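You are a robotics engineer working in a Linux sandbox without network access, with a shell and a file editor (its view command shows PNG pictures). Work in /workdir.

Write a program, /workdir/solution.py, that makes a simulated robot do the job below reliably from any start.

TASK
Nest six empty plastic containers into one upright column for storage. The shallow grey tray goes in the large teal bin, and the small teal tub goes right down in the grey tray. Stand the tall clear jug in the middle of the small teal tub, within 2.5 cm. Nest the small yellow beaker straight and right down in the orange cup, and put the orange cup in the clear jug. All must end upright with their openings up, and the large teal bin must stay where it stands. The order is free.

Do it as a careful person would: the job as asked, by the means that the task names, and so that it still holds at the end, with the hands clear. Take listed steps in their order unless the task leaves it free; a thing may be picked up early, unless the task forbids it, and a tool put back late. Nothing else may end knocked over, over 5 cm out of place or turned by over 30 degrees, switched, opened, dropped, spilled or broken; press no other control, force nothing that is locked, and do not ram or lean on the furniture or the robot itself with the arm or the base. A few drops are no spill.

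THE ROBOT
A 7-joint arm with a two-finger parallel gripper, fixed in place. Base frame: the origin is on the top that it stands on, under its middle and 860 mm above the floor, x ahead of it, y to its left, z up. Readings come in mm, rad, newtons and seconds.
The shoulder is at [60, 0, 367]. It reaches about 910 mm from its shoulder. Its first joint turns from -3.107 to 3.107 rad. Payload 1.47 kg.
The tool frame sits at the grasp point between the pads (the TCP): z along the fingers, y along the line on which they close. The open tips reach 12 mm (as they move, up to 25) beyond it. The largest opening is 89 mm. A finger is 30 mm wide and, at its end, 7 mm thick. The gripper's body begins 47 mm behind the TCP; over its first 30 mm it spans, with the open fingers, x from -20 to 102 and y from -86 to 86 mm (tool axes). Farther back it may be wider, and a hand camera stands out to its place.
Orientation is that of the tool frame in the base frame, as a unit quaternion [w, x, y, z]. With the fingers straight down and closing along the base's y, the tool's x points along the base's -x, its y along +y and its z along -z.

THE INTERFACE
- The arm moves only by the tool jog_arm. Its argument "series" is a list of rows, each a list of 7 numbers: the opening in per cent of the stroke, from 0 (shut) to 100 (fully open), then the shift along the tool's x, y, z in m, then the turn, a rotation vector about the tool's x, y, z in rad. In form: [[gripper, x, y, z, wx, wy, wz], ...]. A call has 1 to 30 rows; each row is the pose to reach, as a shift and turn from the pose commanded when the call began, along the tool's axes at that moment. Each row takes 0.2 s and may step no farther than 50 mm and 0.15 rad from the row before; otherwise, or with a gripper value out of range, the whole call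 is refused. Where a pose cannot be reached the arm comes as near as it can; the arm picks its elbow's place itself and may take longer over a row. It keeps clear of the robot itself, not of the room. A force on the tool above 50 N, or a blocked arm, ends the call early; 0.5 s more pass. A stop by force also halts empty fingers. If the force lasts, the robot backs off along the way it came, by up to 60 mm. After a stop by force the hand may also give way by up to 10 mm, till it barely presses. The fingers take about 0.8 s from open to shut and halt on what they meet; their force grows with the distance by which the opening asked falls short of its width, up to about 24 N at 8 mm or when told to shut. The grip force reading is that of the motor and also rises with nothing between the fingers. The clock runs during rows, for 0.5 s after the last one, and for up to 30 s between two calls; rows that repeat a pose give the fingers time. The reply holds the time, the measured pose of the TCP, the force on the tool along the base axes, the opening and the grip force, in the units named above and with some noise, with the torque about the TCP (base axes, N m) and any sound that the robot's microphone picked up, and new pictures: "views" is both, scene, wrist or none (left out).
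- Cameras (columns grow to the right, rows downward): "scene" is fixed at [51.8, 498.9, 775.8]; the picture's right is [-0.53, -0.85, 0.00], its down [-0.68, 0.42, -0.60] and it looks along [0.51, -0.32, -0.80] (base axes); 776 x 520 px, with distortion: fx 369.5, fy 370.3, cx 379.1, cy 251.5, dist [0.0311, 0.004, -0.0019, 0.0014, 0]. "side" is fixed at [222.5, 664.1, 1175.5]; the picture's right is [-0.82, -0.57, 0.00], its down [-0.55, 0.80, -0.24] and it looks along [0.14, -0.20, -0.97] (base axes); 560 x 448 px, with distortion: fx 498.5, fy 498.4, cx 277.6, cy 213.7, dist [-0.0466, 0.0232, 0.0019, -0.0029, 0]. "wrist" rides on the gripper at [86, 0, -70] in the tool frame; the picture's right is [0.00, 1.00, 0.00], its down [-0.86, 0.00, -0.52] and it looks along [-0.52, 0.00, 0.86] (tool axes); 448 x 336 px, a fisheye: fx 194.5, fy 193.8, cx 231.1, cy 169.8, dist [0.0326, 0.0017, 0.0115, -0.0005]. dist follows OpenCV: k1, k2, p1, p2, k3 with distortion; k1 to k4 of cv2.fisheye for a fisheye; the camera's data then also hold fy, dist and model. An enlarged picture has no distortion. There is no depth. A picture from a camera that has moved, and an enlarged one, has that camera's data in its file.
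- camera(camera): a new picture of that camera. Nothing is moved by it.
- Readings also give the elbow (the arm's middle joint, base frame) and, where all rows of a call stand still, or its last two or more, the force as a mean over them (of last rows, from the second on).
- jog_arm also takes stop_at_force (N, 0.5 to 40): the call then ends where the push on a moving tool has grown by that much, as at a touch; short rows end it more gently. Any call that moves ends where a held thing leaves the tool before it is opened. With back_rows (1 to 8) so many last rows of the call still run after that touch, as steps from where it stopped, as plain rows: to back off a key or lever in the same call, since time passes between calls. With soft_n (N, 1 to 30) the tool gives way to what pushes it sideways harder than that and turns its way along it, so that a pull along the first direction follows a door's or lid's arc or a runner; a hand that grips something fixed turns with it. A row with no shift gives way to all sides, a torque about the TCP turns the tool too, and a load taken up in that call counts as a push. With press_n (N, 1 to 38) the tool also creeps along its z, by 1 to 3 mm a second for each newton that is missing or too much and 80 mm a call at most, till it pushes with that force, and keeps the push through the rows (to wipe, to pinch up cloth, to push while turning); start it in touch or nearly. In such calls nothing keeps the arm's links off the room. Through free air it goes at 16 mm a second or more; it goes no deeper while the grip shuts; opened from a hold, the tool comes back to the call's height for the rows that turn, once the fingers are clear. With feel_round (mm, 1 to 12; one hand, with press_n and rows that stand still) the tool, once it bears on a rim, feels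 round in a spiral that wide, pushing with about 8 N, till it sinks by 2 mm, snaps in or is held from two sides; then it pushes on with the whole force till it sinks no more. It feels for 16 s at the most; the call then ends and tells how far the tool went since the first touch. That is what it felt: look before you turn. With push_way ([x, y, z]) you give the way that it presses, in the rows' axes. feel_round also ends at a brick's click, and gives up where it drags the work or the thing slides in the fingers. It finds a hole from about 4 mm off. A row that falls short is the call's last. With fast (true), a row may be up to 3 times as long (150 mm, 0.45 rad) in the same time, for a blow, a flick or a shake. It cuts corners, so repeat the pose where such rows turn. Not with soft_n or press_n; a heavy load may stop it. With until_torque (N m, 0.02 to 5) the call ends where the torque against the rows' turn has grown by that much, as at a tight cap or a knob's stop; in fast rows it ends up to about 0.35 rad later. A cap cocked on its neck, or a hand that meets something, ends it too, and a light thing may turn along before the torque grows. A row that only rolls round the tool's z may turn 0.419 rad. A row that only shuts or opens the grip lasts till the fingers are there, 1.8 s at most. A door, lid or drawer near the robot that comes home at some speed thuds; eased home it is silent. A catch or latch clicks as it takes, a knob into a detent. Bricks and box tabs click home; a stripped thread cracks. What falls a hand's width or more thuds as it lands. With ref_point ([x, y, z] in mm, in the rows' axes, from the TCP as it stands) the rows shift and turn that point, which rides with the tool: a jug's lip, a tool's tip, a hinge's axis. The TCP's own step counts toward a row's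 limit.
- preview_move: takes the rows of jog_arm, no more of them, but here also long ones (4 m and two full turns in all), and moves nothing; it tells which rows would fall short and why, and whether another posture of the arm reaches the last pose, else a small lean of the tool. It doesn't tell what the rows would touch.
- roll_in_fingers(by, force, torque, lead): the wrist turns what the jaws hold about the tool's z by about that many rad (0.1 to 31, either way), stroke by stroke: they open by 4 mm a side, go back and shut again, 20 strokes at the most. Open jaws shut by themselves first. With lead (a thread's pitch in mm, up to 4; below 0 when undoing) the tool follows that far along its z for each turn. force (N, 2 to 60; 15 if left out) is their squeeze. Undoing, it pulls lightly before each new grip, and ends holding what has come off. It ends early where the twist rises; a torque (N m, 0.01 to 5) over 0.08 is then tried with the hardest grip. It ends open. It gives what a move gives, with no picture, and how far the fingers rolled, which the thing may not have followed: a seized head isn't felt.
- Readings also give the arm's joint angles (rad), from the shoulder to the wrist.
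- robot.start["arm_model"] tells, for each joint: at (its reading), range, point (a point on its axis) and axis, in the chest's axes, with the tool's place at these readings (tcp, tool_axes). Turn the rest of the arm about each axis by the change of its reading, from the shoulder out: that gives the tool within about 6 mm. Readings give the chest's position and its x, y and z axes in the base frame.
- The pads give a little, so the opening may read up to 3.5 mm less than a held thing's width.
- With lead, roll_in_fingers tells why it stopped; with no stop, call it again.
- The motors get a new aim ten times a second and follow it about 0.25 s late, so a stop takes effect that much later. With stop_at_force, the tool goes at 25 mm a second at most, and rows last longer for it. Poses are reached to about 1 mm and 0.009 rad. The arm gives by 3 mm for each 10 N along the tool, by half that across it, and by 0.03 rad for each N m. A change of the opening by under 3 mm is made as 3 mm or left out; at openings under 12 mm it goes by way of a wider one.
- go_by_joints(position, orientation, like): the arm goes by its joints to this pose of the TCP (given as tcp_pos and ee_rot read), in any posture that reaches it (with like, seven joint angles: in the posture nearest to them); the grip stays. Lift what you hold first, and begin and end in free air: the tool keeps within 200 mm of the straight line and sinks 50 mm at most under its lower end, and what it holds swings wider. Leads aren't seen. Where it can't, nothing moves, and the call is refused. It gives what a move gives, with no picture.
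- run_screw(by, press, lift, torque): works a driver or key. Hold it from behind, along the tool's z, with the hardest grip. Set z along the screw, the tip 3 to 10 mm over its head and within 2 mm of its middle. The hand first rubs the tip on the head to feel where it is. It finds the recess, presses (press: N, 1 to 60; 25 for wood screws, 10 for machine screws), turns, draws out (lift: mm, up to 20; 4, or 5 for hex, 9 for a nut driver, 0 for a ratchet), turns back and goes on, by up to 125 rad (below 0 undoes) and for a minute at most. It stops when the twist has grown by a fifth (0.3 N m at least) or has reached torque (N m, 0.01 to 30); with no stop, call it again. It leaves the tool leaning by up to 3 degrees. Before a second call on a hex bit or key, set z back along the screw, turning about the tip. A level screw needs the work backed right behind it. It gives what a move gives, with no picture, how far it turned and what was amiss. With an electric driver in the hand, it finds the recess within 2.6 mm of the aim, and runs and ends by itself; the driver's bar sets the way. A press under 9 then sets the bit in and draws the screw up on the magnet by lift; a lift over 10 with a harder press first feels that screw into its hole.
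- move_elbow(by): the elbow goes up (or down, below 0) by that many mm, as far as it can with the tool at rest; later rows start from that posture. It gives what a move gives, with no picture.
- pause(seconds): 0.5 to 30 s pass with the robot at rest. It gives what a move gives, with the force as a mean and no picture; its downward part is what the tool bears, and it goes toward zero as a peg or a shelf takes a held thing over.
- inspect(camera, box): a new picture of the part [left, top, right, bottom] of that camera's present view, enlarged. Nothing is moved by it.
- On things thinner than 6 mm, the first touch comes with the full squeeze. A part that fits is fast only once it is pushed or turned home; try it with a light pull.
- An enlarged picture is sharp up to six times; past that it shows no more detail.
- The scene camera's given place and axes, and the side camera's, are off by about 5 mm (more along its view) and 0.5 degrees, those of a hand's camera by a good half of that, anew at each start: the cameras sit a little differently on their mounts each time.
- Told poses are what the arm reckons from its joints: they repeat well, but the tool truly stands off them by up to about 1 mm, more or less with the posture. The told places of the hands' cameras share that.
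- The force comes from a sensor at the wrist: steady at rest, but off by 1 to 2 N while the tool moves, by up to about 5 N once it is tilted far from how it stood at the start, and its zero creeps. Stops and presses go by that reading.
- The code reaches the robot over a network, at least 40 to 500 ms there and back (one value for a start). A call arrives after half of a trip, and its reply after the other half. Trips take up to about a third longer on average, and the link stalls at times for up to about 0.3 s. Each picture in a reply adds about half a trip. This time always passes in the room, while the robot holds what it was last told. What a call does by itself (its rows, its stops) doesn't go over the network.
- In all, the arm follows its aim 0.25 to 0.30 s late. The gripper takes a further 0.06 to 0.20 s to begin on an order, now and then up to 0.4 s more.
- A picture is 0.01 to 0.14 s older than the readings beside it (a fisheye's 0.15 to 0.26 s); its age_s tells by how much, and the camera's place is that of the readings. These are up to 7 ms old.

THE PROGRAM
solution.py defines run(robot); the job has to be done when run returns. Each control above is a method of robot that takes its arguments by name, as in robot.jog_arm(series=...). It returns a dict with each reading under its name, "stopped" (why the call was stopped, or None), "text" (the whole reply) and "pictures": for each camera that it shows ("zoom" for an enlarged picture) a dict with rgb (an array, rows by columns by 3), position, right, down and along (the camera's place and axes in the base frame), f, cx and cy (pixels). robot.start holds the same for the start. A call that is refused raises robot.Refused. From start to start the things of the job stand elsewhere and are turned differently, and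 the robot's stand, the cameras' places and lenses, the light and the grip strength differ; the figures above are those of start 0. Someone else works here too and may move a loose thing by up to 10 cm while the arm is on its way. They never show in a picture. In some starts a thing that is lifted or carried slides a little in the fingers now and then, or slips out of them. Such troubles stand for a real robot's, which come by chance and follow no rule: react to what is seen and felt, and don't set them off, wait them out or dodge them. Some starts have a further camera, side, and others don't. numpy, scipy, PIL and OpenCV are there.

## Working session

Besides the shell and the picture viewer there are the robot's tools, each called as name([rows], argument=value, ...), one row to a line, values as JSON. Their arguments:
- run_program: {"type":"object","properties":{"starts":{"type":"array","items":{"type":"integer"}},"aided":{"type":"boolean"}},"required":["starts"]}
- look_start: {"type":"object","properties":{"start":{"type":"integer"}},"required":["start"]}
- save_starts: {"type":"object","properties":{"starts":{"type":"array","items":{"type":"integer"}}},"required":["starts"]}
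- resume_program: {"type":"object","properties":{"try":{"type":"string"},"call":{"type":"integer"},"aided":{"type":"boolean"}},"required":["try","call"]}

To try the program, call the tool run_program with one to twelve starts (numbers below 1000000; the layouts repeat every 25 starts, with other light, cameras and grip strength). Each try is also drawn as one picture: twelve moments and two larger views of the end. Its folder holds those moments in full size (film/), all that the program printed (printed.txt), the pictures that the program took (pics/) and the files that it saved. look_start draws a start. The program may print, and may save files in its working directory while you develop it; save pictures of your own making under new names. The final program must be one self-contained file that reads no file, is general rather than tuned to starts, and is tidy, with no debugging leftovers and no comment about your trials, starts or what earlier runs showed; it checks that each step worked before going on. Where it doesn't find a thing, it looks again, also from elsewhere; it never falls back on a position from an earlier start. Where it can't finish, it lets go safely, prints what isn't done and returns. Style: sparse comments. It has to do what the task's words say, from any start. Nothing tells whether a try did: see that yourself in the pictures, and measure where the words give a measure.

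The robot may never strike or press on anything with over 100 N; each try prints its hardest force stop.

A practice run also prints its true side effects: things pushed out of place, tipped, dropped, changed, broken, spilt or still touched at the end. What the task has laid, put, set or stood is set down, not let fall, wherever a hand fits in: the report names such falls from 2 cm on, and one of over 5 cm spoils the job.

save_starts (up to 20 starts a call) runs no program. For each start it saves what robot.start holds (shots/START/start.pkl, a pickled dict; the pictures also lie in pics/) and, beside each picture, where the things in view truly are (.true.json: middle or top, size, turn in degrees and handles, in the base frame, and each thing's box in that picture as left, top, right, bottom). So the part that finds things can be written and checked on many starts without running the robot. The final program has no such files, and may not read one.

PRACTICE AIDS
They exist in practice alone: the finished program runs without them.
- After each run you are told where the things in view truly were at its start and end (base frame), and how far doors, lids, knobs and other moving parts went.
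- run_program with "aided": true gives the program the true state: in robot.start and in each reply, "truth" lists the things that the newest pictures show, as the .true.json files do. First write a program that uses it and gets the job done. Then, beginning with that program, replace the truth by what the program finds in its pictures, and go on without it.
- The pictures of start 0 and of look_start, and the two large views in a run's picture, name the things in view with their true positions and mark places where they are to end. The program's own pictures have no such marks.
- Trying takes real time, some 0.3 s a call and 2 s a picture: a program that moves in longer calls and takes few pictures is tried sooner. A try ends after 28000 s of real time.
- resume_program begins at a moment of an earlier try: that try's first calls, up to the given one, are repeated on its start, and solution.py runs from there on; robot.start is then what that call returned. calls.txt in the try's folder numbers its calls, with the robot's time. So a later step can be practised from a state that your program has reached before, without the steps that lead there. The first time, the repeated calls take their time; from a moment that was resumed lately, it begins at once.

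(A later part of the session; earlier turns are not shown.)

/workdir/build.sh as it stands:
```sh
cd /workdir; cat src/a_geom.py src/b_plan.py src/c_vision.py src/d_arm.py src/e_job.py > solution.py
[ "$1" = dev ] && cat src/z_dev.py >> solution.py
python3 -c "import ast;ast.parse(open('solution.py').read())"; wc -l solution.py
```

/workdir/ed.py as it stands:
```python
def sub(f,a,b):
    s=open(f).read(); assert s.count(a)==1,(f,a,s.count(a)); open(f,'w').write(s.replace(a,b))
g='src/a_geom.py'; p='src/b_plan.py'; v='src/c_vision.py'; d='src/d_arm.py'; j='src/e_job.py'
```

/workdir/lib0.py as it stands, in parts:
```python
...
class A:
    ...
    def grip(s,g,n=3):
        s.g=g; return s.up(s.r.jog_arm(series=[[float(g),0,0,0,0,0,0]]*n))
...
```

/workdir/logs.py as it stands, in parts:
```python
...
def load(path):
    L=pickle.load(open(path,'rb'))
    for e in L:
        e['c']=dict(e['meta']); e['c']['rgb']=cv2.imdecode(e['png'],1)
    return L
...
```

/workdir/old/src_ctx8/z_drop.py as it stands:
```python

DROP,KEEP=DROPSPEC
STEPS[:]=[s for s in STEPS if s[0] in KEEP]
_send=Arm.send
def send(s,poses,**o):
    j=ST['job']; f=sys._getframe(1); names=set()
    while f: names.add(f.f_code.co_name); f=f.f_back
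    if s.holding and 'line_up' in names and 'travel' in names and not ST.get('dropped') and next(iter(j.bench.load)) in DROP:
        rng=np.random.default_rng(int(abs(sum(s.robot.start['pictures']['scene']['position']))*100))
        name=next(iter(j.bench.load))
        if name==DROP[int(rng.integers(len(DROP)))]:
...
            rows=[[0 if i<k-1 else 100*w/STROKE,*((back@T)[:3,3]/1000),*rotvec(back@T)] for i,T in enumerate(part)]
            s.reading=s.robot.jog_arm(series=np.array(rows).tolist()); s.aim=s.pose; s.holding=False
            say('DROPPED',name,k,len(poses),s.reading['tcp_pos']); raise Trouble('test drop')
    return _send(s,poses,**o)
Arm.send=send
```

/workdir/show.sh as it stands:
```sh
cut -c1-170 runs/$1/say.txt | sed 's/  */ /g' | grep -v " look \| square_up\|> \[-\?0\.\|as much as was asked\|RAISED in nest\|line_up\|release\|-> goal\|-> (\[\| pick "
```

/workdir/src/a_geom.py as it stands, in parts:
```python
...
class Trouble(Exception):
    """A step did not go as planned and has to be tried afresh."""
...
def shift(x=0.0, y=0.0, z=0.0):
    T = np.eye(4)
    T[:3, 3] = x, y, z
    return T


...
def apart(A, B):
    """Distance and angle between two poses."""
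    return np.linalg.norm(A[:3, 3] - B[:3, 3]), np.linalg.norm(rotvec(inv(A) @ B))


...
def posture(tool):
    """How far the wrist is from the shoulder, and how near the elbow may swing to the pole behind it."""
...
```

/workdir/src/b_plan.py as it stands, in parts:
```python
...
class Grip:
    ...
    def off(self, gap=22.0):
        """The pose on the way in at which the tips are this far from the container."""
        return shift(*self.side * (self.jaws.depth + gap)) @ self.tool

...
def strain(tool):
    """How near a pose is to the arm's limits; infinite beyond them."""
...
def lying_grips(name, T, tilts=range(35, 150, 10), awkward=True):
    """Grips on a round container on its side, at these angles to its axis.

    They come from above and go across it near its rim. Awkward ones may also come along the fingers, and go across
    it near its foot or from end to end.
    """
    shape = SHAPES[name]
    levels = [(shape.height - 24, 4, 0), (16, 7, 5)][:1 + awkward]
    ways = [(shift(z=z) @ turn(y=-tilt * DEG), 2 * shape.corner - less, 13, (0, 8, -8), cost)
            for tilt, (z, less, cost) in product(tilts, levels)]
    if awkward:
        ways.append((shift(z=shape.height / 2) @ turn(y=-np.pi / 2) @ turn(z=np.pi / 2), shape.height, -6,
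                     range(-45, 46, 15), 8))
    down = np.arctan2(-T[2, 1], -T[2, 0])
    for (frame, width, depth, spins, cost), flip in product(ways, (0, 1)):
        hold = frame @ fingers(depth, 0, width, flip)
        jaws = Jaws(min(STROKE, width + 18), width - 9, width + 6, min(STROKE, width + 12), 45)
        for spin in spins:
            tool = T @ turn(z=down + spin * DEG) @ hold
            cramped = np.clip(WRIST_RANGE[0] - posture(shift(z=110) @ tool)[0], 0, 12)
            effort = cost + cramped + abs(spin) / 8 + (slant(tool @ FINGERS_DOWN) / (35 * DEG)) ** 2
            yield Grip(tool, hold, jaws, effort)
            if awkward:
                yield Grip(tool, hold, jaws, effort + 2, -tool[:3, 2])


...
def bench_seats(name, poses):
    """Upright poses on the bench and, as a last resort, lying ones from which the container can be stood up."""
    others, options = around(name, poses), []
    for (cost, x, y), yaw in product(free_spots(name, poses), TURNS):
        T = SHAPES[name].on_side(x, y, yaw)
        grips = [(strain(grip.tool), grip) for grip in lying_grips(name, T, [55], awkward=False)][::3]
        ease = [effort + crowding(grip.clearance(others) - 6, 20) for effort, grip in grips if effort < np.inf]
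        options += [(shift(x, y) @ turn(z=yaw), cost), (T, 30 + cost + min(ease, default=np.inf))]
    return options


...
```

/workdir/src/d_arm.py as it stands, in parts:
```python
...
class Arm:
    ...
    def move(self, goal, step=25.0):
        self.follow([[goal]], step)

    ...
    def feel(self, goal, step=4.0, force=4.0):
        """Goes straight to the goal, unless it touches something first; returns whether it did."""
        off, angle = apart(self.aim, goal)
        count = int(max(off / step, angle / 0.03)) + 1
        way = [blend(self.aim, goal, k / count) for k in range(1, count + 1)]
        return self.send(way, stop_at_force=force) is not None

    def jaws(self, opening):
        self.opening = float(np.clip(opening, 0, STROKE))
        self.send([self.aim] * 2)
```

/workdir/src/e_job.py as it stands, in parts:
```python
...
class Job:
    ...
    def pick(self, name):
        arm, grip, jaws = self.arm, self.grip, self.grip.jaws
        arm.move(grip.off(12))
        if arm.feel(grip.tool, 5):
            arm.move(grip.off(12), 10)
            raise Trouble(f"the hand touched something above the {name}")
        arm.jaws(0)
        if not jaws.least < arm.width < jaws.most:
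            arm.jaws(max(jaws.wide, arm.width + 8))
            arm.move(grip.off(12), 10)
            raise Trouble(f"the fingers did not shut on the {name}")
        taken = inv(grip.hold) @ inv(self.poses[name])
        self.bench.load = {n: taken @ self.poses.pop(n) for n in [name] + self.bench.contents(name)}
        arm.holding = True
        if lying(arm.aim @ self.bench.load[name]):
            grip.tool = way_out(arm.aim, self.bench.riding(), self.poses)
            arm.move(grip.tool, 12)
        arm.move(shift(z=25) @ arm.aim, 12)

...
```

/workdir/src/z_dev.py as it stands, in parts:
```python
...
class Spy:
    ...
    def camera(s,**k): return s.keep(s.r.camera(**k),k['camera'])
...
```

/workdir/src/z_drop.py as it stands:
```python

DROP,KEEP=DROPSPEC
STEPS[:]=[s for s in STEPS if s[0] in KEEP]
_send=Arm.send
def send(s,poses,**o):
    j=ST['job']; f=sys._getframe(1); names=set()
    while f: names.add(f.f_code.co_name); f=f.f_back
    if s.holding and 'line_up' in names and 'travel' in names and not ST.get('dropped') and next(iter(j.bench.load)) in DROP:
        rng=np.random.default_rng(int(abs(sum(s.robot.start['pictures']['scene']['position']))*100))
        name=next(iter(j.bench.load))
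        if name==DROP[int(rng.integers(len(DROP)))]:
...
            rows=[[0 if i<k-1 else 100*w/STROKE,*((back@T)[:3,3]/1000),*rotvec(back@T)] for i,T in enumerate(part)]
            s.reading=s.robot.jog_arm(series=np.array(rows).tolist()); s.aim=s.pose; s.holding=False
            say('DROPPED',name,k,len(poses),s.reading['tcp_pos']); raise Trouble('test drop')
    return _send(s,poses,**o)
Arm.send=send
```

resume_program(try="runs/032_start1010", call=103)

```text
start 1010: the program crashed; ended at 195 s after 5 calls; force stops 0; side effects: small beaker tipped; picture: runs/035_start1010/film.png
truly, at the start (base frame, mm): lotion tray middle [898.0, -63.0, 20.0], turned 122.0 degrees; room caddy middle [811.0, 191.0, 30.0], turned -172.0 degrees; capsule tub middle [571.0, -55.0, 30.0], turned -57.0 degrees; litre jug middle [358.0, 43.0, 75.0], turned -127.0 degrees; small beaker middle [219.0, -74.0, 35.0], turned 92.0 degrees; measuring cup middle [395.0, -126.0, 40.0], turned 179.0 degrees
truly, at the end (base frame, mm): lotion tray middle [898.0, -63.0, 20.0], turned 122.0 degrees; room caddy middle [811.0, 191.0, 30.0], turned -172.0 degrees; capsule tub middle [571.0, -55.0, 30.0], turned -57.0 degrees; litre jug middle [358.0, 43.0, 75.0], turned -127.0 degrees; small beaker middle [288.0, -92.0, 27.0], turned 105.0 degrees; measuring cup middle [396.0, -126.0, 40.0], turned 179.0 degrees; face cloth middle [288.0, 228.0, 3.0], its own corners [[381.0, 337.0, 3.0], [184.0, 322.0, 3.0], [198.0, 124.0, 3.0], [395.0, 139.0, 3.0]], 100% lying open; open wax tin middle [480.0, 230.0, 7.0], turned -180.0 degrees; duster middle [-52.0, 188.0, 1.0], its own corners [[48.0, 267.0, 1.0], [-128.0, 288.0, 1.0], [-150.0, 112.0, 1.0], [26.0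, 91.0, 1.0]], 100% lying open
{'stopped': None, 'text': "would fall short: row 1 (row 1: the arm would meet the robot's body; short by 36.0 mm and 0.0 rad; another posture of the arm reaches the last pose)", 'would fall short': "row 1 (row 1: the arm would meet the robot's body; short by 36.0 mm and 0.0 rad; another posture of the arm reaches the last pose)"}
time: 193.2
tcp_pos: [272.0, -96.7, 66.3]
ee_rot: [-0.113, 0.926, 0.101, 0.347]
wrist_force: [0.5, -0.1, 0.5]
torque: [-0.01, 0.11, 0.04]
gripper_width: 73.7
grasp_force: 0.0
joint angles: [0.77, -0.834, -2.442, 3.103, -0.478, -0.225, -1.511]
elbow: [-92.0, -193.9, 534.1]
out of reach, approached as far as the arm can: row 6 (row 6: the arm would meet the robot's body; short by 4.0 mm and 0.0 rad)
joints allow a turn about the tool's z of: [0.0, -0.873]
chest position: [0.1, 0.1, 367.1]
chest axes: [[1.0, 0.0, 0.0], [0.0, 1.0, 0.0], [0.0, 0.0, 1.0]] None
False
time: 194.1
tcp_pos: [272.0, -96.7, 66.4]
ee_rot: [-0.113, 0.926, 0.101, 0.346]
wrist_force: [0.4, -0.1, 0.4]
torque: [-0.01, 0.09, 0.04]
gripper_width: 73.7
grasp_force: 0.1
joint angles: [0.77, -0.833, -2.442, 3.103, -0.478, -0.223, -1.511]
elbow: [-92.0, -193.9, 534.1]
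out of reach, approached as far as the arm can: row 1 (row 1: the arm would meet the robot's body; short by 5.0 mm and 0.0 rad)
joints allow a turn about the tool's z of: [0.0, -0.873]
chest position: [0.1, 0.1, 367.1]
chest axes: [[1.0, 0.0, 0.0], [0.0, 1.0, 0.0], [0.0, 0.0, 1.0]]
Traceback (most recent call last):
  File "solution.py", line 929, in run
    arm.move(shift(z=-67)@top,8); print(arm.reading['text'])
    ~~~~~~~~^^^^^^^^^^^^^^^^^^^^
  File "solution.py", line 900, in move
    self.follow([[goal]], step)
    ~~~~~~~~~~~^^^^^^^^^^^^^^^^
  File "solution.py", line 897, in follow
    raise Short("the arm fell short")
<run_path>.Short: the arm fell short
```

```bash
cd /workdir && python3 - <<'E'
from ed import *
sub(j,'''        if arm.feel(grip.tool, 5):
            arm.move(grip.off(12), 10)
            raise Trouble(f"the hand touched something above the {name}")
''','''        if arm.feel(grip.tool, 5) or apart(arm.pose, grip.tool)[0] > 6:
            arm.move(grip.off(12), 10)
            raise Trouble(f"the hand does not get down to the {name}")
''')
sub(p,"grips = [(strain(grip.tool), grip) for grip in","grips = [(grip.cost + strain(grip.tool), grip) for grip in")
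sub(p,"posture(shift(z=110) @ tool)[0], 0, 12)","posture(shift(z=110) @ tool)[0], 0, 25)")
E
sh build.sh; (python3 t_1010b.py > o1.txt &  python3 t_stand2.py 1 > o_s1.txt 2>&1 ; wait); cat o1.txt | grep -v "^    [0-9]*s$" | cut -c1-110; grep "^(" o_s1.txt | tr '\n' ';'
```

```text
1374 solution.py
(158, -67, 152)
    slant 38/125 side 0.79 gap 16 wd 252 out [ 42. -24.] ok -> [478.  71.  27.]
    slant 42/45 side 1.00 gap 1 wd 424 out [16. 28.] ok -> [483.  73.  35.]
(155, -68, 180)
    slant 28/115 side 1.00 gap 14 wd 194 out [40.  0.] ok -> [263. -94.  27.]
    slant 32/55 side 1.00 gap 19 wd 262 out [0. 0.] ok -> [273. -90.  35.]
(150, -60, 150)
    slant 28/115 side 0.88 gap 4 wd 197 out [48.  0.] ok -> [519.  90.  27.]
    slant 42/45 side 1.00 gap 27 wd 394 out [0. 0.] ok -> [479.  79.  35.]
(145, -80, 150)
    slant 38/125 side 0.79 gap 4 wd 249 out [56.  0.] ok -> [ 258. -101.   27.]
    slant 32/55 side 1.00 gap 25 wd 264 out [0. 0.] ok -> [274. -90.  35.]
(160, -40, 120)
    none
(165, -20, 180)
    slant 29/115 side 0.87 gap 8 wd 173 out [ 28. -16.] ok -> [585. 117.  27.]
    slant 42/45 side 1.00 gap 33 wd 420 out [0. 0.] ok -> [483.  84.  35.]
(160, -70, 90)
    slant 30/90 side 1.00 gap 11 wd 196 out [24.  0.] ok -> [478.  70.  27.]
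    slant 32/55 side 1.00 gap 27 wd 470 out [0. 0.] ok -> [709.  -3.  35.]
(160, -70, -100)
    slant 30/90 side 0.86 gap 8 wd 195 out [32.  0.] ok -> [266. -95.  27.]
    slant 32/55 side 1.00 gap 25 wd 183 out [0. 0.] ok -> [270. -88.  35.]
(160, -70, 0)
    slant 32/55 side 1.00 gap 12 wd 208 out [32.  0.] ok -> [271. -69.  35.]
(150, -90, -30)
    slant 43/45 side 0.74 gap 9 wd 273 out [48.  0.] ok -> [274. -91.  35.]
(140, -110, 140)
    slant 20/105 side 1.00 gap 7 wd 184 out [64.  0.] ok -> [ 280. -119.   27.]
    slant 32/55 side 1.00 gap 33 wd 179 out [0. 0.] ok -> [ 284. -111.   35.]
(100, -150, 100)
    slant 18/105 side 1.00 gap 15 wd 195 out [  0. -32.] ok -> [ 237. -136.   27.]
    slant 32/55 side 1.00 gap 17 wd 176 out [0. 0.] ok -> [ 274. -129.   35.]
(60, -160, 0)
    slant 15/90 side 1.00 gap 19 wd 168 out [ -8. -14.] ok -> [ 270. -136.   27.]
    slant 32/55 side 1.00 gap 21 wd 176 out [0. 0.] ok -> [ 274. -127.   35.]
(175, 0, 90)
    none
('cup', 'none0') 1;('cup', 'ok0') 2;('cup', 'ok1') 3;('free', 'ok0') 25;('free', 'ok1') 19;('free', 'route0') 1;('jug', 'none0') 4;('jug', 'ok0') 1;('jug', 'ok1') 6;('jug', 'route0') 1;('plate', 'none0') 1;('plate', 'ok0') 3;('plate', 'ok1') 7;('plate', 'route0') 1;
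```

```bash
cd /workdir && sh build.sh dev; cat build_drop.sh
```

```text
1442 solution.py
cd /workdir; sh build.sh dev; sed "s/DROPSPEC/$1/" src/z_drop.py >> solution.py
```

resume_program(try="runs/031_start1010", call=41, aided=true)

```text
start 1010: the program ran to its end; ended at 503 s after 221 calls; force stops 0; side effects: none; picture: runs/036_start1010/film.png
truly, at the start (base frame, mm): lotion tray middle [898.0, -63.0, 20.0], turned 122.0 degrees; room caddy middle [811.0, 191.0, 30.0], turned -172.0 degrees; capsule tub middle [571.0, -55.0, 30.0], turned -57.0 degrees; litre jug middle [358.0, 43.0, 75.0], turned -127.0 degrees; small beaker middle [219.0, -74.0, 35.0], turned 92.0 degrees; measuring cup middle [395.0, -126.0, 40.0], turned 179.0 degrees
truly, at the end (base frame, mm): lotion tray middle [797.0, 189.0, 24.0], turned -172.0 degrees; room caddy middle [811.0, 191.0, 30.0], turned -172.0 degrees; capsule tub middle [796.0, 189.0, 38.0], turned 8.0 degrees; litre jug middle [798.0, 187.0, 87.0], turned -170.0 degrees; small beaker middle [800.0, 192.0, 55.0], turned -152.0 degrees; measuring cup middle [800.0, 192.0, 56.0], turned 169.0 degrees; open wax tin middle [480.0, 230.0, 7.0], turned -180.0 degrees; hand towel middle [719.0, 471.0, 3.0], its own corners [[932.0, 621.0, 3.0], [511.0, 604.0, 3.0], [511.0, 328.0, 3.0], [932.0, 344.0, 3.0]], 100% lying open
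truly, parts that move: table scale tare button slides from 0 (shut) to 2 (open) mm: -0 at the start, -0 to -0 on the way, -0 at the end
Trying again: the load slipped out of the fingers.
```

```bash
cd /workdir && sh show.sh 036_start1010 | grep -v "fit #" | head -30; cat res.sh
```

```text
 77 find
 110 calibrate
 123 -> (array([-0.5, 3.9, 0.8]), array([0., 0., 0.]))
 123 nest beaker cup
 136 stand_up beaker
 136 hover beaker
 140 -> grip cost 7.6 roll 6 slant 28/115 wd 202 hold [-8. 0. 12.]
 151 -> (53.9, [0.3, -0.3, -0.1])
 176 nest beaker cup
 184 stand_up beaker
 184 hover beaker
 190 -> grip cost 1.1 roll -62 slant 32/55 wd 256 hold [-7. 0. 51.]
 200 stop: stopped in row 6: the held thing left the tool; the commanded pose is now the measured one [258.8, -108.1, 70.0] [1.1, 1.7, 7.5] 42.5 
 202 RAISED in stand_up Trouble('the load slipped out of the fingers')
 202 recover
 207 review
 237 nest beaker cup
 245 stand_up beaker
 245 hover beaker
 251 -> grip cost 1.0 roll -56 slant 32/55 wd 286 hold [-7. 0. 51.]
 262 -> (58.7, [0.4, -0.3, -0.3])
 284 nest beaker cup
 291 hover beaker
 295 -> grip cost 0.0 roll -5 slant 0/0 wd 169 hold [ 0. 0. 81.]
 302 -> (56.8, [0.5, -0.6, 0.1])
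 324 nest cup jug
 329 hover cup
 333 -> grip cost 0.0 roll 1 slant 3/3 wd 280 hold [ 0. -29. 91.]
 344 -> (11.2, [0.2, -0.7, -0.4])
 368 nest tray bin
# short result per run folder
for d in runs/$1_start*; do echo "== $d $(grep -c . $d/say.txt) $(grep DROPPED $d/say.txt | cut -c1-70) | $(grep -c 'stand_up beaker' $d/say.txt) standups | $(grep END $d/say.txt | cut -c1-50)"; grep "RAISED in nest\|RAISED in find\|Traceback\|Error" $d/say.txt | cut -c1-130 | head -${2:-6}; done
```

```bash
cd /workdir && awk '$2>183 && $2<208' runs/036_start1010/calls.txt; grep -A8 "^ 184 hover" runs/036_start1010/say.txt | cut -c1-170; python3 - <<'E'
import pickle,numpy as np
L=pickle.load(open('/workdir/runs/036_start1010/log.pkl','rb'))
for i,e in enumerate(L):
    if 180<e['time']<215: print(i,e['tag'],round(e['time']),np.round(e['tool'][:3,3],1),[(t['centre'],t['yaw'],t['tilt']) for t in e['truth'] or [] if t['name']=='small beaker'])
E
```

```text
101 184.1 s jog_arm
102 184.3 s inspect
103 190.4 s jog_arm
104 190.6 s camera
105 192.6 s jog_arm
106 195.7 s jog_arm
107 197.8 s jog_arm
108 199.7 s jog_arm
109 201.9 s jog_arm
110 203.8 s jog_arm
111 205.7 s jog_arm
112 207.4 s jog_arm
 184 hover beaker
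 190   fit #24 hover beaker s0.86 n152 [ 0.2 -2.5 -0.1 -0.   0.  -0.4] [257.1 -92.6  29.7] y-91 t87.0  TRUE [257.0, -90.0, 27.0] y178 t88
 190   -> grip cost 1.1 roll -62 slant 32/55 wd 256 hold [-7.  0. 51.]
 190 pick beaker
 200    stop: stopped in row 6: the held thing left the tool; the commanded pose is now the measured one [258.8, -108.1, 70.0] [1.1, 1.7, 7.5] 42.5 
 202   RAISED in pick Trouble('the load slipped out of the fingers')
 202   RAISED in stand_up Trouble('the load slipped out of the fingers')
 202   RAISED in nest Trouble('the load slipped out of the fingers')
 202 recover
22 look jug 181 [278.1  31.3 275.2] [([257.0, -90.0, 27.0], 178.0, 88)]
23 look beaker 184 [237.4 -84.8 220.4] [([257.0, -90.0, 27.0], 178.0, 88)]
24 hover beaker 190 [ 256.7 -105.1  104. ] [([257.0, -90.0, 27.0], 178.0, 88)]
```

```bash
cd /workdir && cat src/a_geom.py src/b_plan.py src/c_vision.py src/d_arm.py > solution.py; cat >> solution.py <<'E'

def run(robot):
    arm=Arm(robot); top=shift(0.2,-2.5)@arm.aim; arm.opening=75.5
    def tell(tag):
        o=robot.camera(camera='wrist'); t=[t for t in o.get('truth') or [] if t['name']=='small beaker']
        print(tag,arm.reading['tcp_pos'],arm.width,arm.reading['wrist_force'],arm.reading['grasp_force'],arm.reading['joint angles'],[(q['centre'],q['yaw'],q['tilt']) for q in t],arm.reading['text'].split('elbow')[1][:200].split('chest')[0].replace('\n','|'))
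    arm.move(shift(z=-10)@top); tell(10)
    print(arm.feel(shift(z=-67)@top,5)); tell(67)
    arm.jaws(0); tell('jaws')
    try: arm.move(shift(z=4)@arm.aim,12)
    except Trouble as e: print(e)
    tell('lift')
E
ls runs/036_start1010; 
```

```text
calls.txt
film
film.png
log.pkl
pics
printed.txt
say.txt
solution.py
```

resume_program(try="runs/036_start1010", call=104, aided=true)

```text
start 1010: the program ran to its end; ended at 201 s after 8 calls; force stops 0; side effects: small beaker tipped; small beaker is still touched; picture: runs/037_start1010/film.png
truly, at the start (base frame, mm): lotion tray middle [898.0, -63.0, 20.0], turned 122.0 degrees; room caddy middle [811.0, 191.0, 30.0], turned -172.0 degrees; capsule tub middle [571.0, -55.0, 30.0], turned -57.0 degrees; litre jug middle [358.0, 43.0, 75.0], turned -127.0 degrees; small beaker middle [219.0, -74.0, 35.0], turned 92.0 degrees; measuring cup middle [395.0, -126.0, 40.0], turned 179.0 degrees
truly, at the end (base frame, mm): lotion tray middle [898.0, -63.0, 20.0], turned 122.0 degrees; room caddy middle [811.0, 191.0, 30.0], turned -172.0 degrees; capsule tub middle [571.0, -55.0, 30.0], turned -57.0 degrees; litre jug middle [358.0, 43.0, 75.0], turned -127.0 degrees; small beaker middle [259.0, -88.0, 31.0], turned 179.0 degrees; measuring cup middle [395.0, -126.0, 40.0], turned 179.0 degrees; face cloth middle [288.0, 228.0, 3.0], its own corners [[381.0, 337.0, 3.0], [184.0, 322.0, 3.0], [198.0, 124.0, 3.0], [395.0, 139.0, 3.0]], 100% lying open; open wax tin middle [480.0, 230.0, 7.0], turned -180.0 degrees; duster middle [-52.0, 188.0, 1.0], its own corners [[48.0, 267.0, 1.0], [-128.0, 288.0, 1.0], [-150.0, 112.0, 1.0], [26.0, 91.0, 1.0]], 100% lying open
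10 [257.4, -107.5, 90.6] 73.9 [0.2, -0.1, 0.7] 0.1 [-0.185, 0.157, -0.571, 2.749, 0.684, 0.806, 0.185] [([258.0, -88.0, 27.0], 178.0, 88)] : [143.1, -44.0, 648.9]|joints allow a turn about the tool's z of: [3.142, -3.316]|
False
67 [257.2, -107.5, 33.2] 73.9 [0.1, -0.3, 0.4] 0.0 [-0.257, 0.435, -0.433, 2.663, 0.974, 0.749, -0.065] [([258.0, -88.0, 27.0], 178.0, 88)] : [215.8, -64.1, 613.1]|joints allow a turn about the tool's z of: [3.316, -3.142]|
jaws [257.2, -107.4, 33.5] 59.6 [0.0, 0.0, 0.9] 27.4 [-0.255, 0.433, -0.433, 2.663, 0.969, 0.749, -0.063] [([258.0, -87.0, 27.0], 179.0, 88)] : [215.2, -62.9, 612.9]|joints allow a turn about the tool's z of: [3.316, -3.142]|
lift [257.6, -107.6, 37.7] 59.6 [0.3, -0.1, 0.0] 27.7 [-0.248, 0.415, -0.443, 2.67, 0.949, 0.752, -0.047] [([259.0, -88.0, 31.0], 179.0, 88)] : [210.9, -61.9, 616.0]|joints allow a turn about the tool's z of: [3.316, -3.142]|
```

```bash
cd /workdir && cat src/z_drop.py; sh build_drop.sh "['beaker'],['beaker']"
```

```text
DROP,KEEP=DROPSPEC
STEPS[:]=[s for s in STEPS if s[0] in KEEP]
_send=Arm.send
def send(s,poses,**o):
    j=ST['job']; f=sys._getframe(1); names=set()
    while f: names.add(f.f_code.co_name); f=f.f_back
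    if s.holding and 'line_up' in names and 'travel' in names and not ST.get('dropped') and next(iter(j.bench.load)) in DROP:
        rng=np.random.default_rng(int(abs(sum(s.robot.start['pictures']['scene']['position']))*100))
        name=next(iter(j.bench.load))
        if name==DROP[int(rng.integers(len(DROP)))]:
            ST['dropped']=1; k=int(rng.integers(4,min(10,max(5,min(len(poses),30)-2)))); part=poses[:k+2]; back=inv(s.aim); w=min(89,s.width+14)
            rows=[[0 if i<k-1 else 100*w/STROKE,*((back@T)[:3,3]/1000),*rotvec(back@T)] for i,T in enumerate(part)]
            s.reading=s.robot.jog_arm(series=np.array(rows).tolist()); s.aim=s.pose; s.holding=False
            say('DROPPED',name,k,len(poses),s.reading['tcp_pos']); raise Trouble('test drop')
    return _send(s,poses,**o)
Arm.send=send
1442 solution.py
```

run_program(starts=[300,301,302,303,304,305,306,307,308,309,310,311], aided=true)

```text
start 300: the program ran to its end; ended at 254 s after 137 calls; force stops 0; side effects: none; picture: runs/038_start300/film.png
truly, at the start (base frame, mm): lotion tray middle [652.0, 571.0, 20.0], turned 119.0 degrees; room caddy middle [389.0, 672.0, 30.0], turned -135.0 degrees; capsule tub middle [481.0, 424.0, 30.0], turned -135.0 degrees; litre jug middle [315.0, 339.0, 75.0], turned -121.0 degrees; small beaker middle [240.0, 127.0, 35.0], turned -84.0 degrees; measuring cup middle [384.0, 227.0, 40.0], turned -20.0 degrees
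truly, at the end (base frame, mm): lotion tray middle [652.0, 571.0, 20.0], turned 119.0 degrees; room caddy middle [389.0, 672.0, 30.0], turned -135.0 degrees; capsule tub middle [481.0, 424.0, 30.0], turned -135.0 degrees; litre jug middle [315.0, 339.0, 75.0], turned -121.0 degrees; small beaker middle [384.0, 227.0, 39.0], turned -73.0 degrees; measuring cup middle [384.0, 228.0, 40.0], turned -20.0 degrees; face cloth middle [78.0, 400.0, 3.0], its own corners [[66.0, 543.0, 3.0], [-62.0, 393.0, 3.0], [88.0, 263.0, 3.0], [216.0, 413.0, 3.0]], 100% lying open; open wax tin middle [212.0, 537.0, 7.0], turned -135.0 degrees
Trying again: test drop.
Trying again: the beaker is not below the fingers.

start 301: the program ran to its end; ended at 829 s after 444 calls; force stops 0; side effects: none; picture: runs/038_start301/film.png
truly, at the start (base frame, mm): lotion tray middle [879.0, -53.0, 20.0], turned -164.0 degrees; room caddy middle [700.0, 200.0, 30.0], turned 180.0 degrees; capsule tub middle [638.0, -20.0, 30.0], turned 78.0 degrees; litre jug middle [420.0, 60.0, 75.0], turned 180.0 degrees; small beaker middle [267.0, -46.0, 35.0], turned 15.0 degrees; measuring cup middle [440.0, -104.0, 40.0], turned 114.0 degrees
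truly, at the end (base frame, mm): lotion tray middle [879.0, -53.0, 20.0], turned -164.0 degrees; room caddy middle [700.0, 200.0, 30.0], turned 180.0 degrees; capsule tub middle [638.0, -20.0, 30.0], turned 78.0 degrees; litre jug middle [420.0, 60.0, 75.0], turned 180.0 degrees; small beaker middle [439.0, -103.0, 39.0], turned 174.0 degrees; measuring cup middle [439.0, -103.0, 40.0], turned 114.0 degrees; face cloth middle [288.0, 227.0, 3.0], its own corners [[381.0, 337.0, 3.0], [184.0, 322.0, 3.0], [198.0, 124.0, 3.0], [395.0, 139.0, 3.0]], 100% lying open; open wax tin middle [480.0, 230.0, 7.0], turned 180.0 degrees
truly, parts that move: table scale tare button slides from 0 (shut) to 2 (open) mm: -0 at the start, -0 to -0 on the way, -0 at the end
Trying again: test drop.
Trying again: the beaker cannot be put down from this grip.
Trying again: the beaker cannot be put down from this grip.
Trying again: the beaker cannot be put down from this grip.
Trying again: the beaker cannot be put down from this grip.
Trying again: the beaker cannot be put down from this grip.
Trying again: the beaker cannot be put down from this grip.
Trying again: the beaker cannot be put down from this grip.
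Trying again: the beaker cannot be put down from this grip.
Trying again: the beaker cannot be put down from this grip.

start 302: the program ran to its end; ended at 494 s after 254 calls; force stops 0; side effects: none; picture: runs/038_start302/film.png
truly, at the start (base frame, mm): lotion tray middle [647.0, 554.0, 20.0], turned -140.0 degrees; room caddy middle [353.0, 636.0, 30.0], turned -135.0 degrees; capsule tub middle [486.0, 400.0, 30.0], turned -144.0 degrees; litre jug middle [257.0, 392.0, 75.0], turned 46.0 degrees; small beaker middle [224.0, 277.0, 35.0], turned 57.0 degrees; measuring cup middle [370.0, 266.0, 40.0], turned 52.0 degrees; open wax tin middle [177.0, 502.0, 7.0], turned -135.0 degrees; face cloth middle [43.0, 365.0, 3.0], its own corners [[31.0, 508.0, 3.0], [-98.0, 358.0, 3.0], [52.0, 228.0, 3.0], [181.0, 378.0, 3.0]], 100% lying open
truly, at the end (base frame, mm): lotion tray middle [647.0, 554.0, 20.0], turned -140.0 degrees; room caddy middle [353.0, 636.0, 30.0], turned -135.0 degrees; capsule tub middle [486.0, 400.0, 30.0], turned -144.0 degrees; litre jug middle [257.0, 392.0, 75.0], turned 46.0 degrees; small beaker middle [370.0, 265.0, 39.0], turned -20.0 degrees; measuring cup middle [370.0, 265.0, 40.0], turned 51.0 degrees; face cloth middle [43.0, 365.0, 3.0], its own corners [[31.0, 508.0, 3.0], [-98.0, 358.0, 3.0], [53.0, 228.0, 3.0], [180.0, 377.0, 3.0]], 100% lying open; open wax tin middle [177.0, 502.0, 7.0], turned -135.0 degrees
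truly, parts that move: table scale tare button slides from 0 (shut) to 2 (open) mm: -0 at the start, -0 to -0 on the way, -0 at the end
Trying again: test drop.
Trying again: the load slipped out of the fingers.
Trying again: the load slipped out of the fingers.

start 303: the program ran to its end; ended at 302 s after 164 calls; force stops 0; side effects: none; picture: runs/038_start303/film.png
truly, at the start (base frame, mm): lotion tray middle [901.0, -83.0, 20.0], turned 11.0 degrees; room caddy middle [797.0, 201.0, 30.0], turned -176.0 degrees; capsule tub middle [638.0, -14.0, 30.0], turned -1.0 degrees; litre jug middle [429.0, 25.0, 75.0], turned -16.0 degrees; small beaker middle [268.0, -11.0, 35.0], turned 131.0 degrees; measuring cup middle [372.0, -117.0, 40.0], turned 121.0 degrees; open wax tin middle [480.0, 230.0, 7.0], turned 180.0 degrees; table scale tare button middle [385.0, 434.0, 19.0], slid to -0.0 (shut 0.0, open 2.0); face cloth middle [288.0, 227.0, 3.0], its own corners [[381.0, 337.0, 3.0], [184.0, 322.0, 3.0], [198.0, 124.0, 3.0], [395.0, 139.0, 3.0]], 100% lying open; table scale middle [330.0, 520.0, 9.0], turned 0.0 degrees
truly, at the end (base frame, mm): lotion tray middle [901.0, -83.0, 20.0], turned 11.0 degrees; room caddy middle [797.0, 201.0, 30.0], turned -176.0 degrees; capsule tub middle [638.0, -14.0, 30.0], turned -1.0 degrees; litre jug middle [429.0, 25.0, 75.0], turned -16.0 degrees; small beaker middle [372.0, -117.0, 39.0], turned 6.0 degrees; measuring cup middle [372.0, -117.0, 40.0], turned 121.0 degrees; face cloth middle [288.0, 227.0, 3.0], its own corners [[381.0, 337.0, 3.0], [184.0, 322.0, 3.0], [198.0, 124.0, 3.0], [395.0, 139.0, 3.0]], 100% lying open; open wax tin middle [480.0, 230.0, 7.0],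 turned 180.0 degrees
truly, parts that move: table scale tare button slides from 0 (shut) to 2 (open) mm: -0 at the start, -0 to -0 on the way, -0 at the end
Trying again: the beaker is not below the fingers.
Trying again: test drop.

start 304: the program ran to its end; ended at 200 s after 112 calls; force stops 0; side effects: none; picture: runs/038_start304/film.png
truly, at the start (base frame, mm): lotion tray middle [676.0, 566.0, 20.0], turned -121.0 degrees; room caddy middle [416.0, 658.0, 30.0], turned 44.0 degrees; capsule tub middle [515.0, 412.0, 30.0], turned 119.0 degrees; litre jug middle [320.0, 344.0, 75.0], turned 103.0 degrees; small beaker middle [288.0, 166.0, 35.0], turned 72.0 degrees; measuring cup middle [428.0, 267.0, 40.0], turned -131.0 degrees; table scale tare button middle [1.0, 614.0, 19.0], slid to -0.0 (shut 0.0, open 2.0); face cloth middle [78.0, 400.0, 3.0], its own corners [[66.0, 543.0, 3.0], [-62.0, 393.0, 3.0], [88.0, 263.0, 3.0], [216.0, 413.0, 3.0]], 100% lying open; open wax tin middle [212.0, 537.0, 7.0], turned -135.0 degrees; table scale middle [-99.0, 636.0, 9.0], turned 45.0 degrees
truly, at the end (base frame, mm): lotion tray middle [676.0, 566.0, 20.0], turned -121.0 degrees; room caddy middle [416.0, 658.0, 30.0], turned 44.0 degrees; capsule tub middle [515.0, 412.0, 30.0], turned 119.0 degrees; litre jug middle [320.0, 344.0, 75.0], turned 103.0 degrees; small beaker middle [427.0, 268.0, 39.0], turned 126.0 degrees; measuring cup middle [427.0, 268.0, 40.0], turned -130.0 degrees; face cloth middle [78.0, 400.0, 3.0], its own corners [[66.0, 543.0, 3.0], [-62.0, 393.0, 3.0], [88.0, 263.0, 3.0], [216.0, 413.0, 3.0]], 100% lying open; open wax tin middle [212.0, 537.0, 7.0], turned -135.0 degrees
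truly, parts that move: table scale tare button slides from 0 (shut) to 2 (open) mm: -0 at the start, -0 to -0 on the way, -0 at the end
Trying again: the beaker is not below the fingers.
Trying again: test drop.

start 305: the program ran to its end; ended at 279 s after 132 calls; force stops 0; side effects: none; picture: runs/038_start305/film.png
truly, at the start (base frame, mm): lotion tray middle [636.0, 594.0, 20.0], turned -135.0 degrees; room caddy middle [465.0, 697.0, 30.0], turned 46.0 degrees; capsule tub middle [506.0, 418.0, 30.0], turned 107.0 degrees; litre jug middle [238.0, 316.0, 75.0], turned -135.0 degrees; small beaker middle [286.0, 190.0, 35.0], turned -24.0 degrees; measuring cup middle [389.0, 262.0, 40.0], turned -135.0 degrees
truly, at the end (base frame, mm): lotion tray middle [636.0, 594.0, 20.0], turned -135.0 degrees; room caddy middle [465.0, 697.0, 30.0], turned 46.0 degrees; capsule tub middle [506.0, 418.0, 30.0], turned 107.0 degrees; litre jug middle [236.0, 320.0, 75.0], turned -135.0 degrees; small beaker middle [387.0, 261.0, 39.0], turned -169.0 degrees; measuring cup middle [387.0, 261.0, 40.0], turned -135.0 degrees; face cloth middle [78.0, 400.0, 3.0], its own corners [[66.0, 543.0, 3.0], [-62.0, 393.0, 3.0], [88.0, 263.0, 3.0], [216.0, 413.0, 3.0]], 100% lying open; open wax tin middle [212.0, 537.0, 7.0], turned -135.0 degrees
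Trying again: test drop.

start 306: the program ran to its end; ended at 239 s after 133 calls; force stops 0; side effects: none; picture: runs/038_start306/film.png
truly, at the start (base frame, mm): lotion tray middle [907.0, -74.0, 20.0], turned 81.0 degrees; room caddy middle [764.0, 193.0, 30.0], turned 7.0 degrees; capsule tub middle [591.0, -75.0, 30.0], turned -73.0 degrees; litre jug middle [374.0, 28.0, 75.0], turned 98.0 degrees; small beaker middle [187.0, -28.0, 35.0], turned -16.0 degrees; measuring cup middle [289.0, -100.0, 40.0], turned -178.0 degrees
truly, at the end (base frame, mm): lotion tray middle [907.0, -74.0, 20.0], turned 81.0 degrees; room caddy middle [764.0, 193.0, 30.0], turned 7.0 degrees; capsule tub middle [591.0, -75.0, 30.0], turned -73.0 degrees; litre jug middle [374.0, 28.0, 75.0], turned 98.0 degrees; small beaker middle [288.0, -100.0, 39.0], turned 157.0 degrees; measuring cup middle [288.0, -100.0, 40.0], turned -178.0 degrees; face cloth middle [288.0, 227.0, 3.0], its own corners [[381.0, 337.0, 3.0], [184.0, 322.0, 3.0], [198.0, 124.0, 3.0], [395.0, 139.0, 3.0]], 100% lying open; open wax tin middle [480.0, 230.0, 7.0], turned 180.0 degrees
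truly, parts that move: table scale tare button slides from 0 (shut) to 2 (open) mm: -0 at the start, -0 to -0 on the way, -0 at the end
Trying again: test drop.

start 307: the program ran to its end; ended at 157 s after 94 calls; force stops 0; side effects: small beaker tipped; picture: runs/038_start307/film.png
truly, at the start (base frame, mm): lotion tray middle [587.0, -655.0, 20.0], turned -43.0 degrees; room caddy middle [636.0, -354.0, 30.0], turned 135.0 degrees; capsule tub middle [421.0, -484.0, 30.0], turned 25.0 degrees; litre jug middle [271.0, -214.0, 75.0], turned 173.0 degrees; small beaker middle [113.0, -180.0, 35.0], turned 175.0 degrees; measuring cup middle [156.0, -303.0, 40.0], turned 111.0 degrees
truly, at the end (base frame, mm): lotion tray middle [587.0, -655.0, 20.0], turned -43.0 degrees; room caddy middle [636.0, -354.0, 30.0], turned 135.0 degrees; capsule tub middle [421.0, -484.0, 30.0], turned 25.0 degrees; litre jug middle [271.0, -214.0, 75.0], turned 173.0 degrees; small beaker middle [-128.0, -168.0, -833.0], turned -103.0 degrees; measuring cup middle [156.0, -303.0, 40.0], turned 111.0 degrees; face cloth middle [365.0, -43.0, 3.0], its own corners [[508.0, -31.0, 3.0], [358.0, 98.0, 3.0], [228.0, -53.0, 3.0], [378.0, -181.0, 3.0]], 100% lying open
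truly, parts that move: snap press lever turns from 0 (shut) to 20 (open) degrees: -0 at the start, -0 to -0 on the way, -0 at the end
Trying again: test drop.
Stopped: not found: beaker.
Not done: the beaker is not seated in the cup.

start 308: the program ran to its end; ended at 372 s after 165 calls; force stops 0; side effects: none; picture: runs/038_start308/film.png
truly, at the start (base frame, mm): lotion tray middle [649.0, 571.0, 20.0], turned 47.0 degrees; room caddy middle [431.0, 651.0, 30.0], turned -128.0 degrees; capsule tub middle [481.0, 424.0, 30.0], turned -135.0 degrees; litre jug middle [329.0, 353.0, 75.0], turned -129.0 degrees; small beaker middle [235.0, 184.0, 35.0], turned 162.0 degrees; measuring cup middle [431.0, 269.0, 40.0], turned 150.0 degrees
truly, at the end (base frame, mm): lotion tray middle [649.0, 571.0, 20.0], turned 47.0 degrees; room caddy middle [431.0, 651.0, 30.0], turned -128.0 degrees; capsule tub middle [481.0, 424.0, 30.0], turned -135.0 degrees; litre jug middle [329.0, 353.0, 75.0], turned -129.0 degrees; small beaker middle [430.0, 269.0, 39.0], turned -8.0 degrees; measuring cup middle [430.0, 269.0, 40.0], turned 149.0 degrees; face cloth middle [78.0, 400.0, 3.0], its own corners [[66.0, 543.0, 3.0], [-62.0, 393.0, 3.0], [88.0, 263.0, 3.0], [216.0, 413.0, 3.0]], 100% lying open; open wax tin middle [212.0, 537.0, 7.0], turned -135.0 degrees
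Trying again: test drop.
Trying again: the beaker is not below the fingers.

start 309: the program ran to its end; ended at 258 s after 139 calls; force stops 0; side effects: none; picture: runs/038_start309/film.png
truly, at the start (base frame, mm): lotion tray middle [915.0, -47.0, 20.0], turned -54.0 degrees; room caddy middle [750.0, 200.0, 30.0], turned 180.0 degrees; capsule tub middle [650.0, -68.0, 30.0], turned -38.0 degrees; litre jug middle [470.0, 60.0, 75.0], turned 180.0 degrees; small beaker middle [274.0, -26.0, 35.0], turned 5.0 degrees; measuring cup middle [476.0, -114.0, 40.0], turned -80.0 degrees; face cloth middle [338.0, 227.0, 3.0], its own corners [[431.0, 337.0, 3.0], [234.0, 322.0, 3.0], [248.0, 124.0, 3.0], [445.0, 139.0, 3.0]], 100% lying open
truly, at the end (base frame, mm): lotion tray middle [915.0, -47.0, 20.0], turned -54.0 degrees; room caddy middle [750.0, 200.0, 30.0], turned 180.0 degrees; capsule tub middle [650.0, -68.0, 30.0], turned -38.0 degrees; litre jug middle [470.0, 60.0, 75.0], turned 180.0 degrees; small beaker middle [476.0, -114.0, 39.0], turned 3.0 degrees; measuring cup middle [477.0, -114.0, 40.0], turned -81.0 degrees; face cloth middle [338.0, 227.0, 3.0], its own corners [[431.0, 337.0, 3.0], [234.0, 322.0, 3.0], [248.0, 124.0, 3.0], [445.0, 139.0, 3.0]], 100% lying open; open wax tin middle [530.0, 230.0, 7.0], turned 180.0 degrees
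truly, parts that move: table scale tare button slides from 0 (shut) to 2 (open) mm: -0 at the start, -0 to -0 on the way, -0 at the end
Trying again: test drop.

start 310: the program ran to its end; ended at 257 s after 132 calls; force stops 0; side effects: none; picture: runs/038_start310/film.png
truly, at the start (base frame, mm): lotion tray middle [898.0, -63.0, 20.0], turned 122.0 degrees; room caddy middle [811.0, 191.0, 30.0], turned -172.0 degrees; capsule tub middle [571.0, -55.0, 30.0], turned -57.0 degrees; litre jug middle [358.0, 43.0, 75.0], turned -127.0 degrees; small beaker middle [219.0, -74.0, 35.0], turned 92.0 degrees; measuring cup middle [395.0, -126.0, 40.0], turned 179.0 degrees
truly, at the end (base frame, mm): lotion tray middle [898.0, -63.0, 20.0], turned 122.0 degrees; room caddy middle [811.0, 191.0, 30.0], turned -172.0 degrees; capsule tub middle [571.0, -55.0, 30.0], turned -57.0 degrees; litre jug middle [358.0, 43.0, 75.0], turned -127.0 degrees; small beaker middle [393.0, -125.0, 39.0], turned 38.0 degrees; measuring cup middle [393.0, -125.0, 40.0], turned 179.0 degrees; face cloth middle [288.0, 228.0, 3.0], its own corners [[381.0, 337.0, 3.0], [184.0, 322.0, 3.0], [198.0, 124.0, 3.0], [395.0, 139.0, 3.0]], 100% lying open; open wax tin middle [480.0, 230.0, 7.0], turned -180.0 degrees
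truly, parts that move: table scale tare button slides from 0 (shut) to 2 (open) mm: -0 at the start, -0 to -0 on the way, -0 at the end
Trying again: test drop.

start 311: the program ran to its end; ended at 367 s after 181 calls; force stops 0; side effects: none; picture: runs/038_start311/film.png
truly, at the start (base frame, mm): lotion tray middle [542.0, -618.0, 20.0], turned 1.0 degrees; room caddy middle [636.0, -354.0, 30.0], turned 135.0 degrees; capsule tub middle [373.0, -441.0, 30.0], turned -54.0 degrees; litre jug middle [402.0, -252.0, 75.0], turned -57.0 degrees; small beaker middle [202.0, -134.0, 35.0], turned 43.0 degrees; measuring cup middle [173.0, -320.0, 40.0], turned 3.0 degrees; face cloth middle [365.0, -43.0, 3.0], its own corners [[508.0, -31.0, 3.0], [358.0, 98.0, 3.0], [228.0, -53.0, 3.0], [378.0, -181.0, 3.0]], 100% lying open; table scale tare button middle [579.0, 35.0, 19.0], slid to -0.0 (shut 0.0, open 2.0); open wax tin middle [502.0, -177.0, 7.0], turned 135.0 degrees; snap stud middle [341.0, 159.0, 7.0], turned -42.0 degrees; snap stud middle [364.0, 182.0, 7.0], turned -41.0 degrees; snap stud middle [319.0, 180.0, 7.0], turned -43.0 degrees; stud tray middle [332.0, 191.0, 8.0], turned -45.0 degrees; snap stud middle [344.0, 200.0, 7.0], turned -45.0 degrees; snap stud middle [300.0, 199.0, 7.0], turned -41.0 degrees; table scale middle [601.0, 134.0, 9.0], turned -45.0 degrees
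truly, at the end (base frame, mm): lotion tray middle [542.0, -618.0, 20.0], turned 1.0 degrees; room caddy middle [636.0, -354.0, 30.0], turned 135.0 degrees; capsule tub middle [373.0, -441.0, 30.0], turned -54.0 degrees; litre jug middle [404.0, -254.0, 75.0], turned -57.0 degrees; small beaker middle [171.0, -319.0, 39.0], turned -42.0 degrees; measuring cup middle [171.0, -319.0, 40.0], turned 3.0 degrees; face cloth middle [365.0, -43.0, 3.0], its own corners [[508.0, -31.0, 3.0], [358.0, 98.0, 3.0], [228.0, -53.0, 3.0], [378.0, -181.0, 3.0]], 100% lying open; open wax tin middle [502.0, -177.0, 7.0], turned 135.0 degrees
truly, parts that move: table scale tare button slides from 0 (shut) to 2 (open) mm: -0 at the start, -0 to -0 on the way, -0 at the end
Trying again: test drop.
Trying again: the arm fell short.
Trying again: the arm fell short.
```

```bash
cd /workdir && sh build.sh >/dev/null; sh show.sh 038_start301 | grep -v "recover\|review\|nest beaker\|stand_up beaker\|hover beaker$\|hover jug\|hover cup\|RAISED in stand_up" | cut -c1-150 | sed -n '4,48p'
```

```text
 46 -> (array([-0.8, -2.1, 3. ]), array([0., 0., 0.]))
 58 fit #16 hover beaker s0.73 n174 [ 0.4 0.7 -0. -0. -0. -0. ] [266.7 -45.7 34.8] y0 t0.0 TRUE [267.0, -46.0, 35.0] y15 t0
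 58 -> grip cost 0.5 roll -3 slant 4/4 wd 158 hold [ 1. 0. 81.]
 66 -> (58.4, [-0.1, 0.2, -0.6])
 66 fit #17 watch_load beaker s0.67 n108 [-0.9 -0.4 0.6 -0.1 0.4 0. ] [266.6 -45.3 59. ] y-15 t0.8 TRUE [267.0, -46.0, 60.0] y15 t0
 66 fit #17 watch_load beaker s0.67 n108 [-0.9 -0.4 0.6 -0.1 0.4 0. ] [266.6 -45.3 59. ] y-15 t0.8 TRUE [267.0, -46.0, 60.0] y15 t0
 66 fit #17 watch_load beaker s0.67 n108 [-0.9 -0.4 0.6 -0.1 0.5 0. ] [266.6 -45.3 59. ] y-15 t0.8 TRUE [267.0, -46.0, 60.0] y15 t0
 69 DROPPED beaker 9 19 [389.2, -85.1, 195.3]
 94 find ['beaker']
 124 fit #33 hover beaker s0.96 n152 [ 1. 0.9 -0.1 -0. -0. 0.2] [281.2 64.5 28.2] y-15 t87.0 TRUE [280.0, 64.0, 27.0] y-103 t88
 124 -> grip cost 30.5 roll -27 slant 33/55 wd 141 hold [-7. 0. 51.]
 135 -> (57.2, [-0.3, 0.4, -1.1])
 147 SHORT [57.93 0. ] [ 0.61 -0.49 -0.16 3.16 -1.47 0.51 1.96] wd 97 : [-9.9, -59.1, 650.1] | out of reach, approached as far as the arm can: row 6 (
 153 -> [ 0.3 -0.4 0. 2.1 0. 1.4 -0. ]
 188 fit #44 hover beaker s0.70 n114 [1.1 0.6 0.2 0. 0. 0.2] [306.1 75.3 28.4] y177 t87.0 TRUE [305.0, 75.0, 27.0] y-102 t88
 188 -> grip cost 27.3 roll -29 slant 42/45 wd 153 hold [-6. 0. 52.]
 200 -> (58.8, [0.0, 0.1, -0.9])
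 211 SHORT [52.66 0. ] [ 0.18 -0.51 0.34 3.16 -1.95 0.31 2.59] wd 78 : [-40.0, -1.0, 647.0] | out of reach, approached as far as the arm can: row 6 (r
 218 -> [ 0.3 -0.4 0. 2.1 0. 1.3 -0. ]
 254 fit #55 hover beaker s0.81 n142 [ 0.9 0.6 -0.3 0. 0. 0.1] [316.1 78.6 27.9] y170 t87.0 TRUE [315.0, 78.0, 27.0] y-103 t88
 254 -> grip cost 32.7 roll -30 slant 42/45 wd 160 hold [-6. 0. 52.]
 265 -> (58.8, [0.1, 0.4, -0.9])
 276 SHORT [5.11e+01 1.00e-02] [ 0.18 -0.52 0.35 3.16 -1.89 0.31 2.55] wd 79 : [-44.1, -0.1, 645.9] | out of reach, approached as far as the arm can: 
 283 -> [ 0.3 -0.4 0. 2.1 0. 1.3 -0. ]
 319 fit #66 hover beaker s0.74 n140 [ 1.2 0.7 -0.1 0. 0. 0.4] [316.3 78.6 28.2] y170 t87.0 TRUE [315.0, 78.0, 27.0] y-103 t88
 319 -> grip cost 38.7 roll -30 slant 42/45 wd 160 hold [-6. 0. 52.]
 330 -> (58.8, [-0.2, 0.2, -0.9])
 342 SHORT [5.182e+01 1.000e-02] [ 0.18 -0.51 0.35 3.16 -1.92 0.31 2.59] wd 78 : [-41.1, 0.1, 646.9] | out of reach, approached as far as the arm can:
 349 -> [ 0.3 -0.4 0. 2.1 0. 1.4 -0. ]
 383 fit #77 hover beaker s0.86 n145 [ 0.6 0.8 -0.3 0. 0. 0.1] [316.2 79. 27.8] y169 t87.0 TRUE [315.0, 79.0, 27.0] y-104 t88
 383 -> grip cost 44.6 roll -31 slant 42/45 wd 161 hold [-6. 0. 52.]
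 394 -> (58.8, [-0.1, 0.1, -1.4])
 405 SHORT [51.74 0. ] [ 0.17 -0.51 0.38 3.16 -1.87 0.31 2.56] wd 80 : [-42.9, 1.8, 645.9] | out of reach, approached as far as the arm can: row 6 (ro
 412 -> [ 0.3 -0.4 0. 2.1 0. 1.4 0. ]
 448 fit #88 hover beaker s0.83 n146 [ 1.6 0.8 -0. 0. 0. -0. ] [317. 79.6 28.2] y168 t87.0 TRUE [315.0, 79.0, 27.0] y-104 t88
 448 -> grip cost 50.6 roll -32 slant 42/45 wd 162 hold [-6. 0. 52.]
 458 -> (58.8, [0.0, 0.0, -1.1])
 470 SHORT [5.99e+01 1.00e-02] [ 0.62 -0.42 -0.1 3.16 -1.91 0.54 2.55] wd 86 : [6.1, -45.1, 656.0] | out of reach, approached as far as the arm can: r
 478 -> [ 0.3 -0.4 0. 2.1 0. 1.4 0. ]
 514 fit #99 hover beaker s0.92 n143 [ 1.1 1. -0.1 0. 0. -0. ] [316.9 80.2 27.9] y167 t87.0 TRUE [315.0, 80.0, 27.0] y-105 t88
 514 -> grip cost 56.6 roll -33 slant 42/45 wd 163 hold [-6. 0. 52.]
 524 -> (58.8, [-0.2, -0.1, -1.2])
 535 SHORT [5.983e+01 1.000e-02] [ 0.83 -0.42 -0.3 3.16 -1.88 0.63 2.51] wd 89 : [20.8, -64.9, 654.9] | out of reach, approached as far as the arm can
 542 -> [ 0.3 -0.4 0. 2.1 0. 1.4 -0. ]
 579 fit #110 hover beaker s0.93 n146 [ 1. 1. -0.1 0. 0. -0.2] [317.7 80.9 28. ] y166 t87.0 TRUE [316.0, 80.0, 27.0] y-106 t88
```

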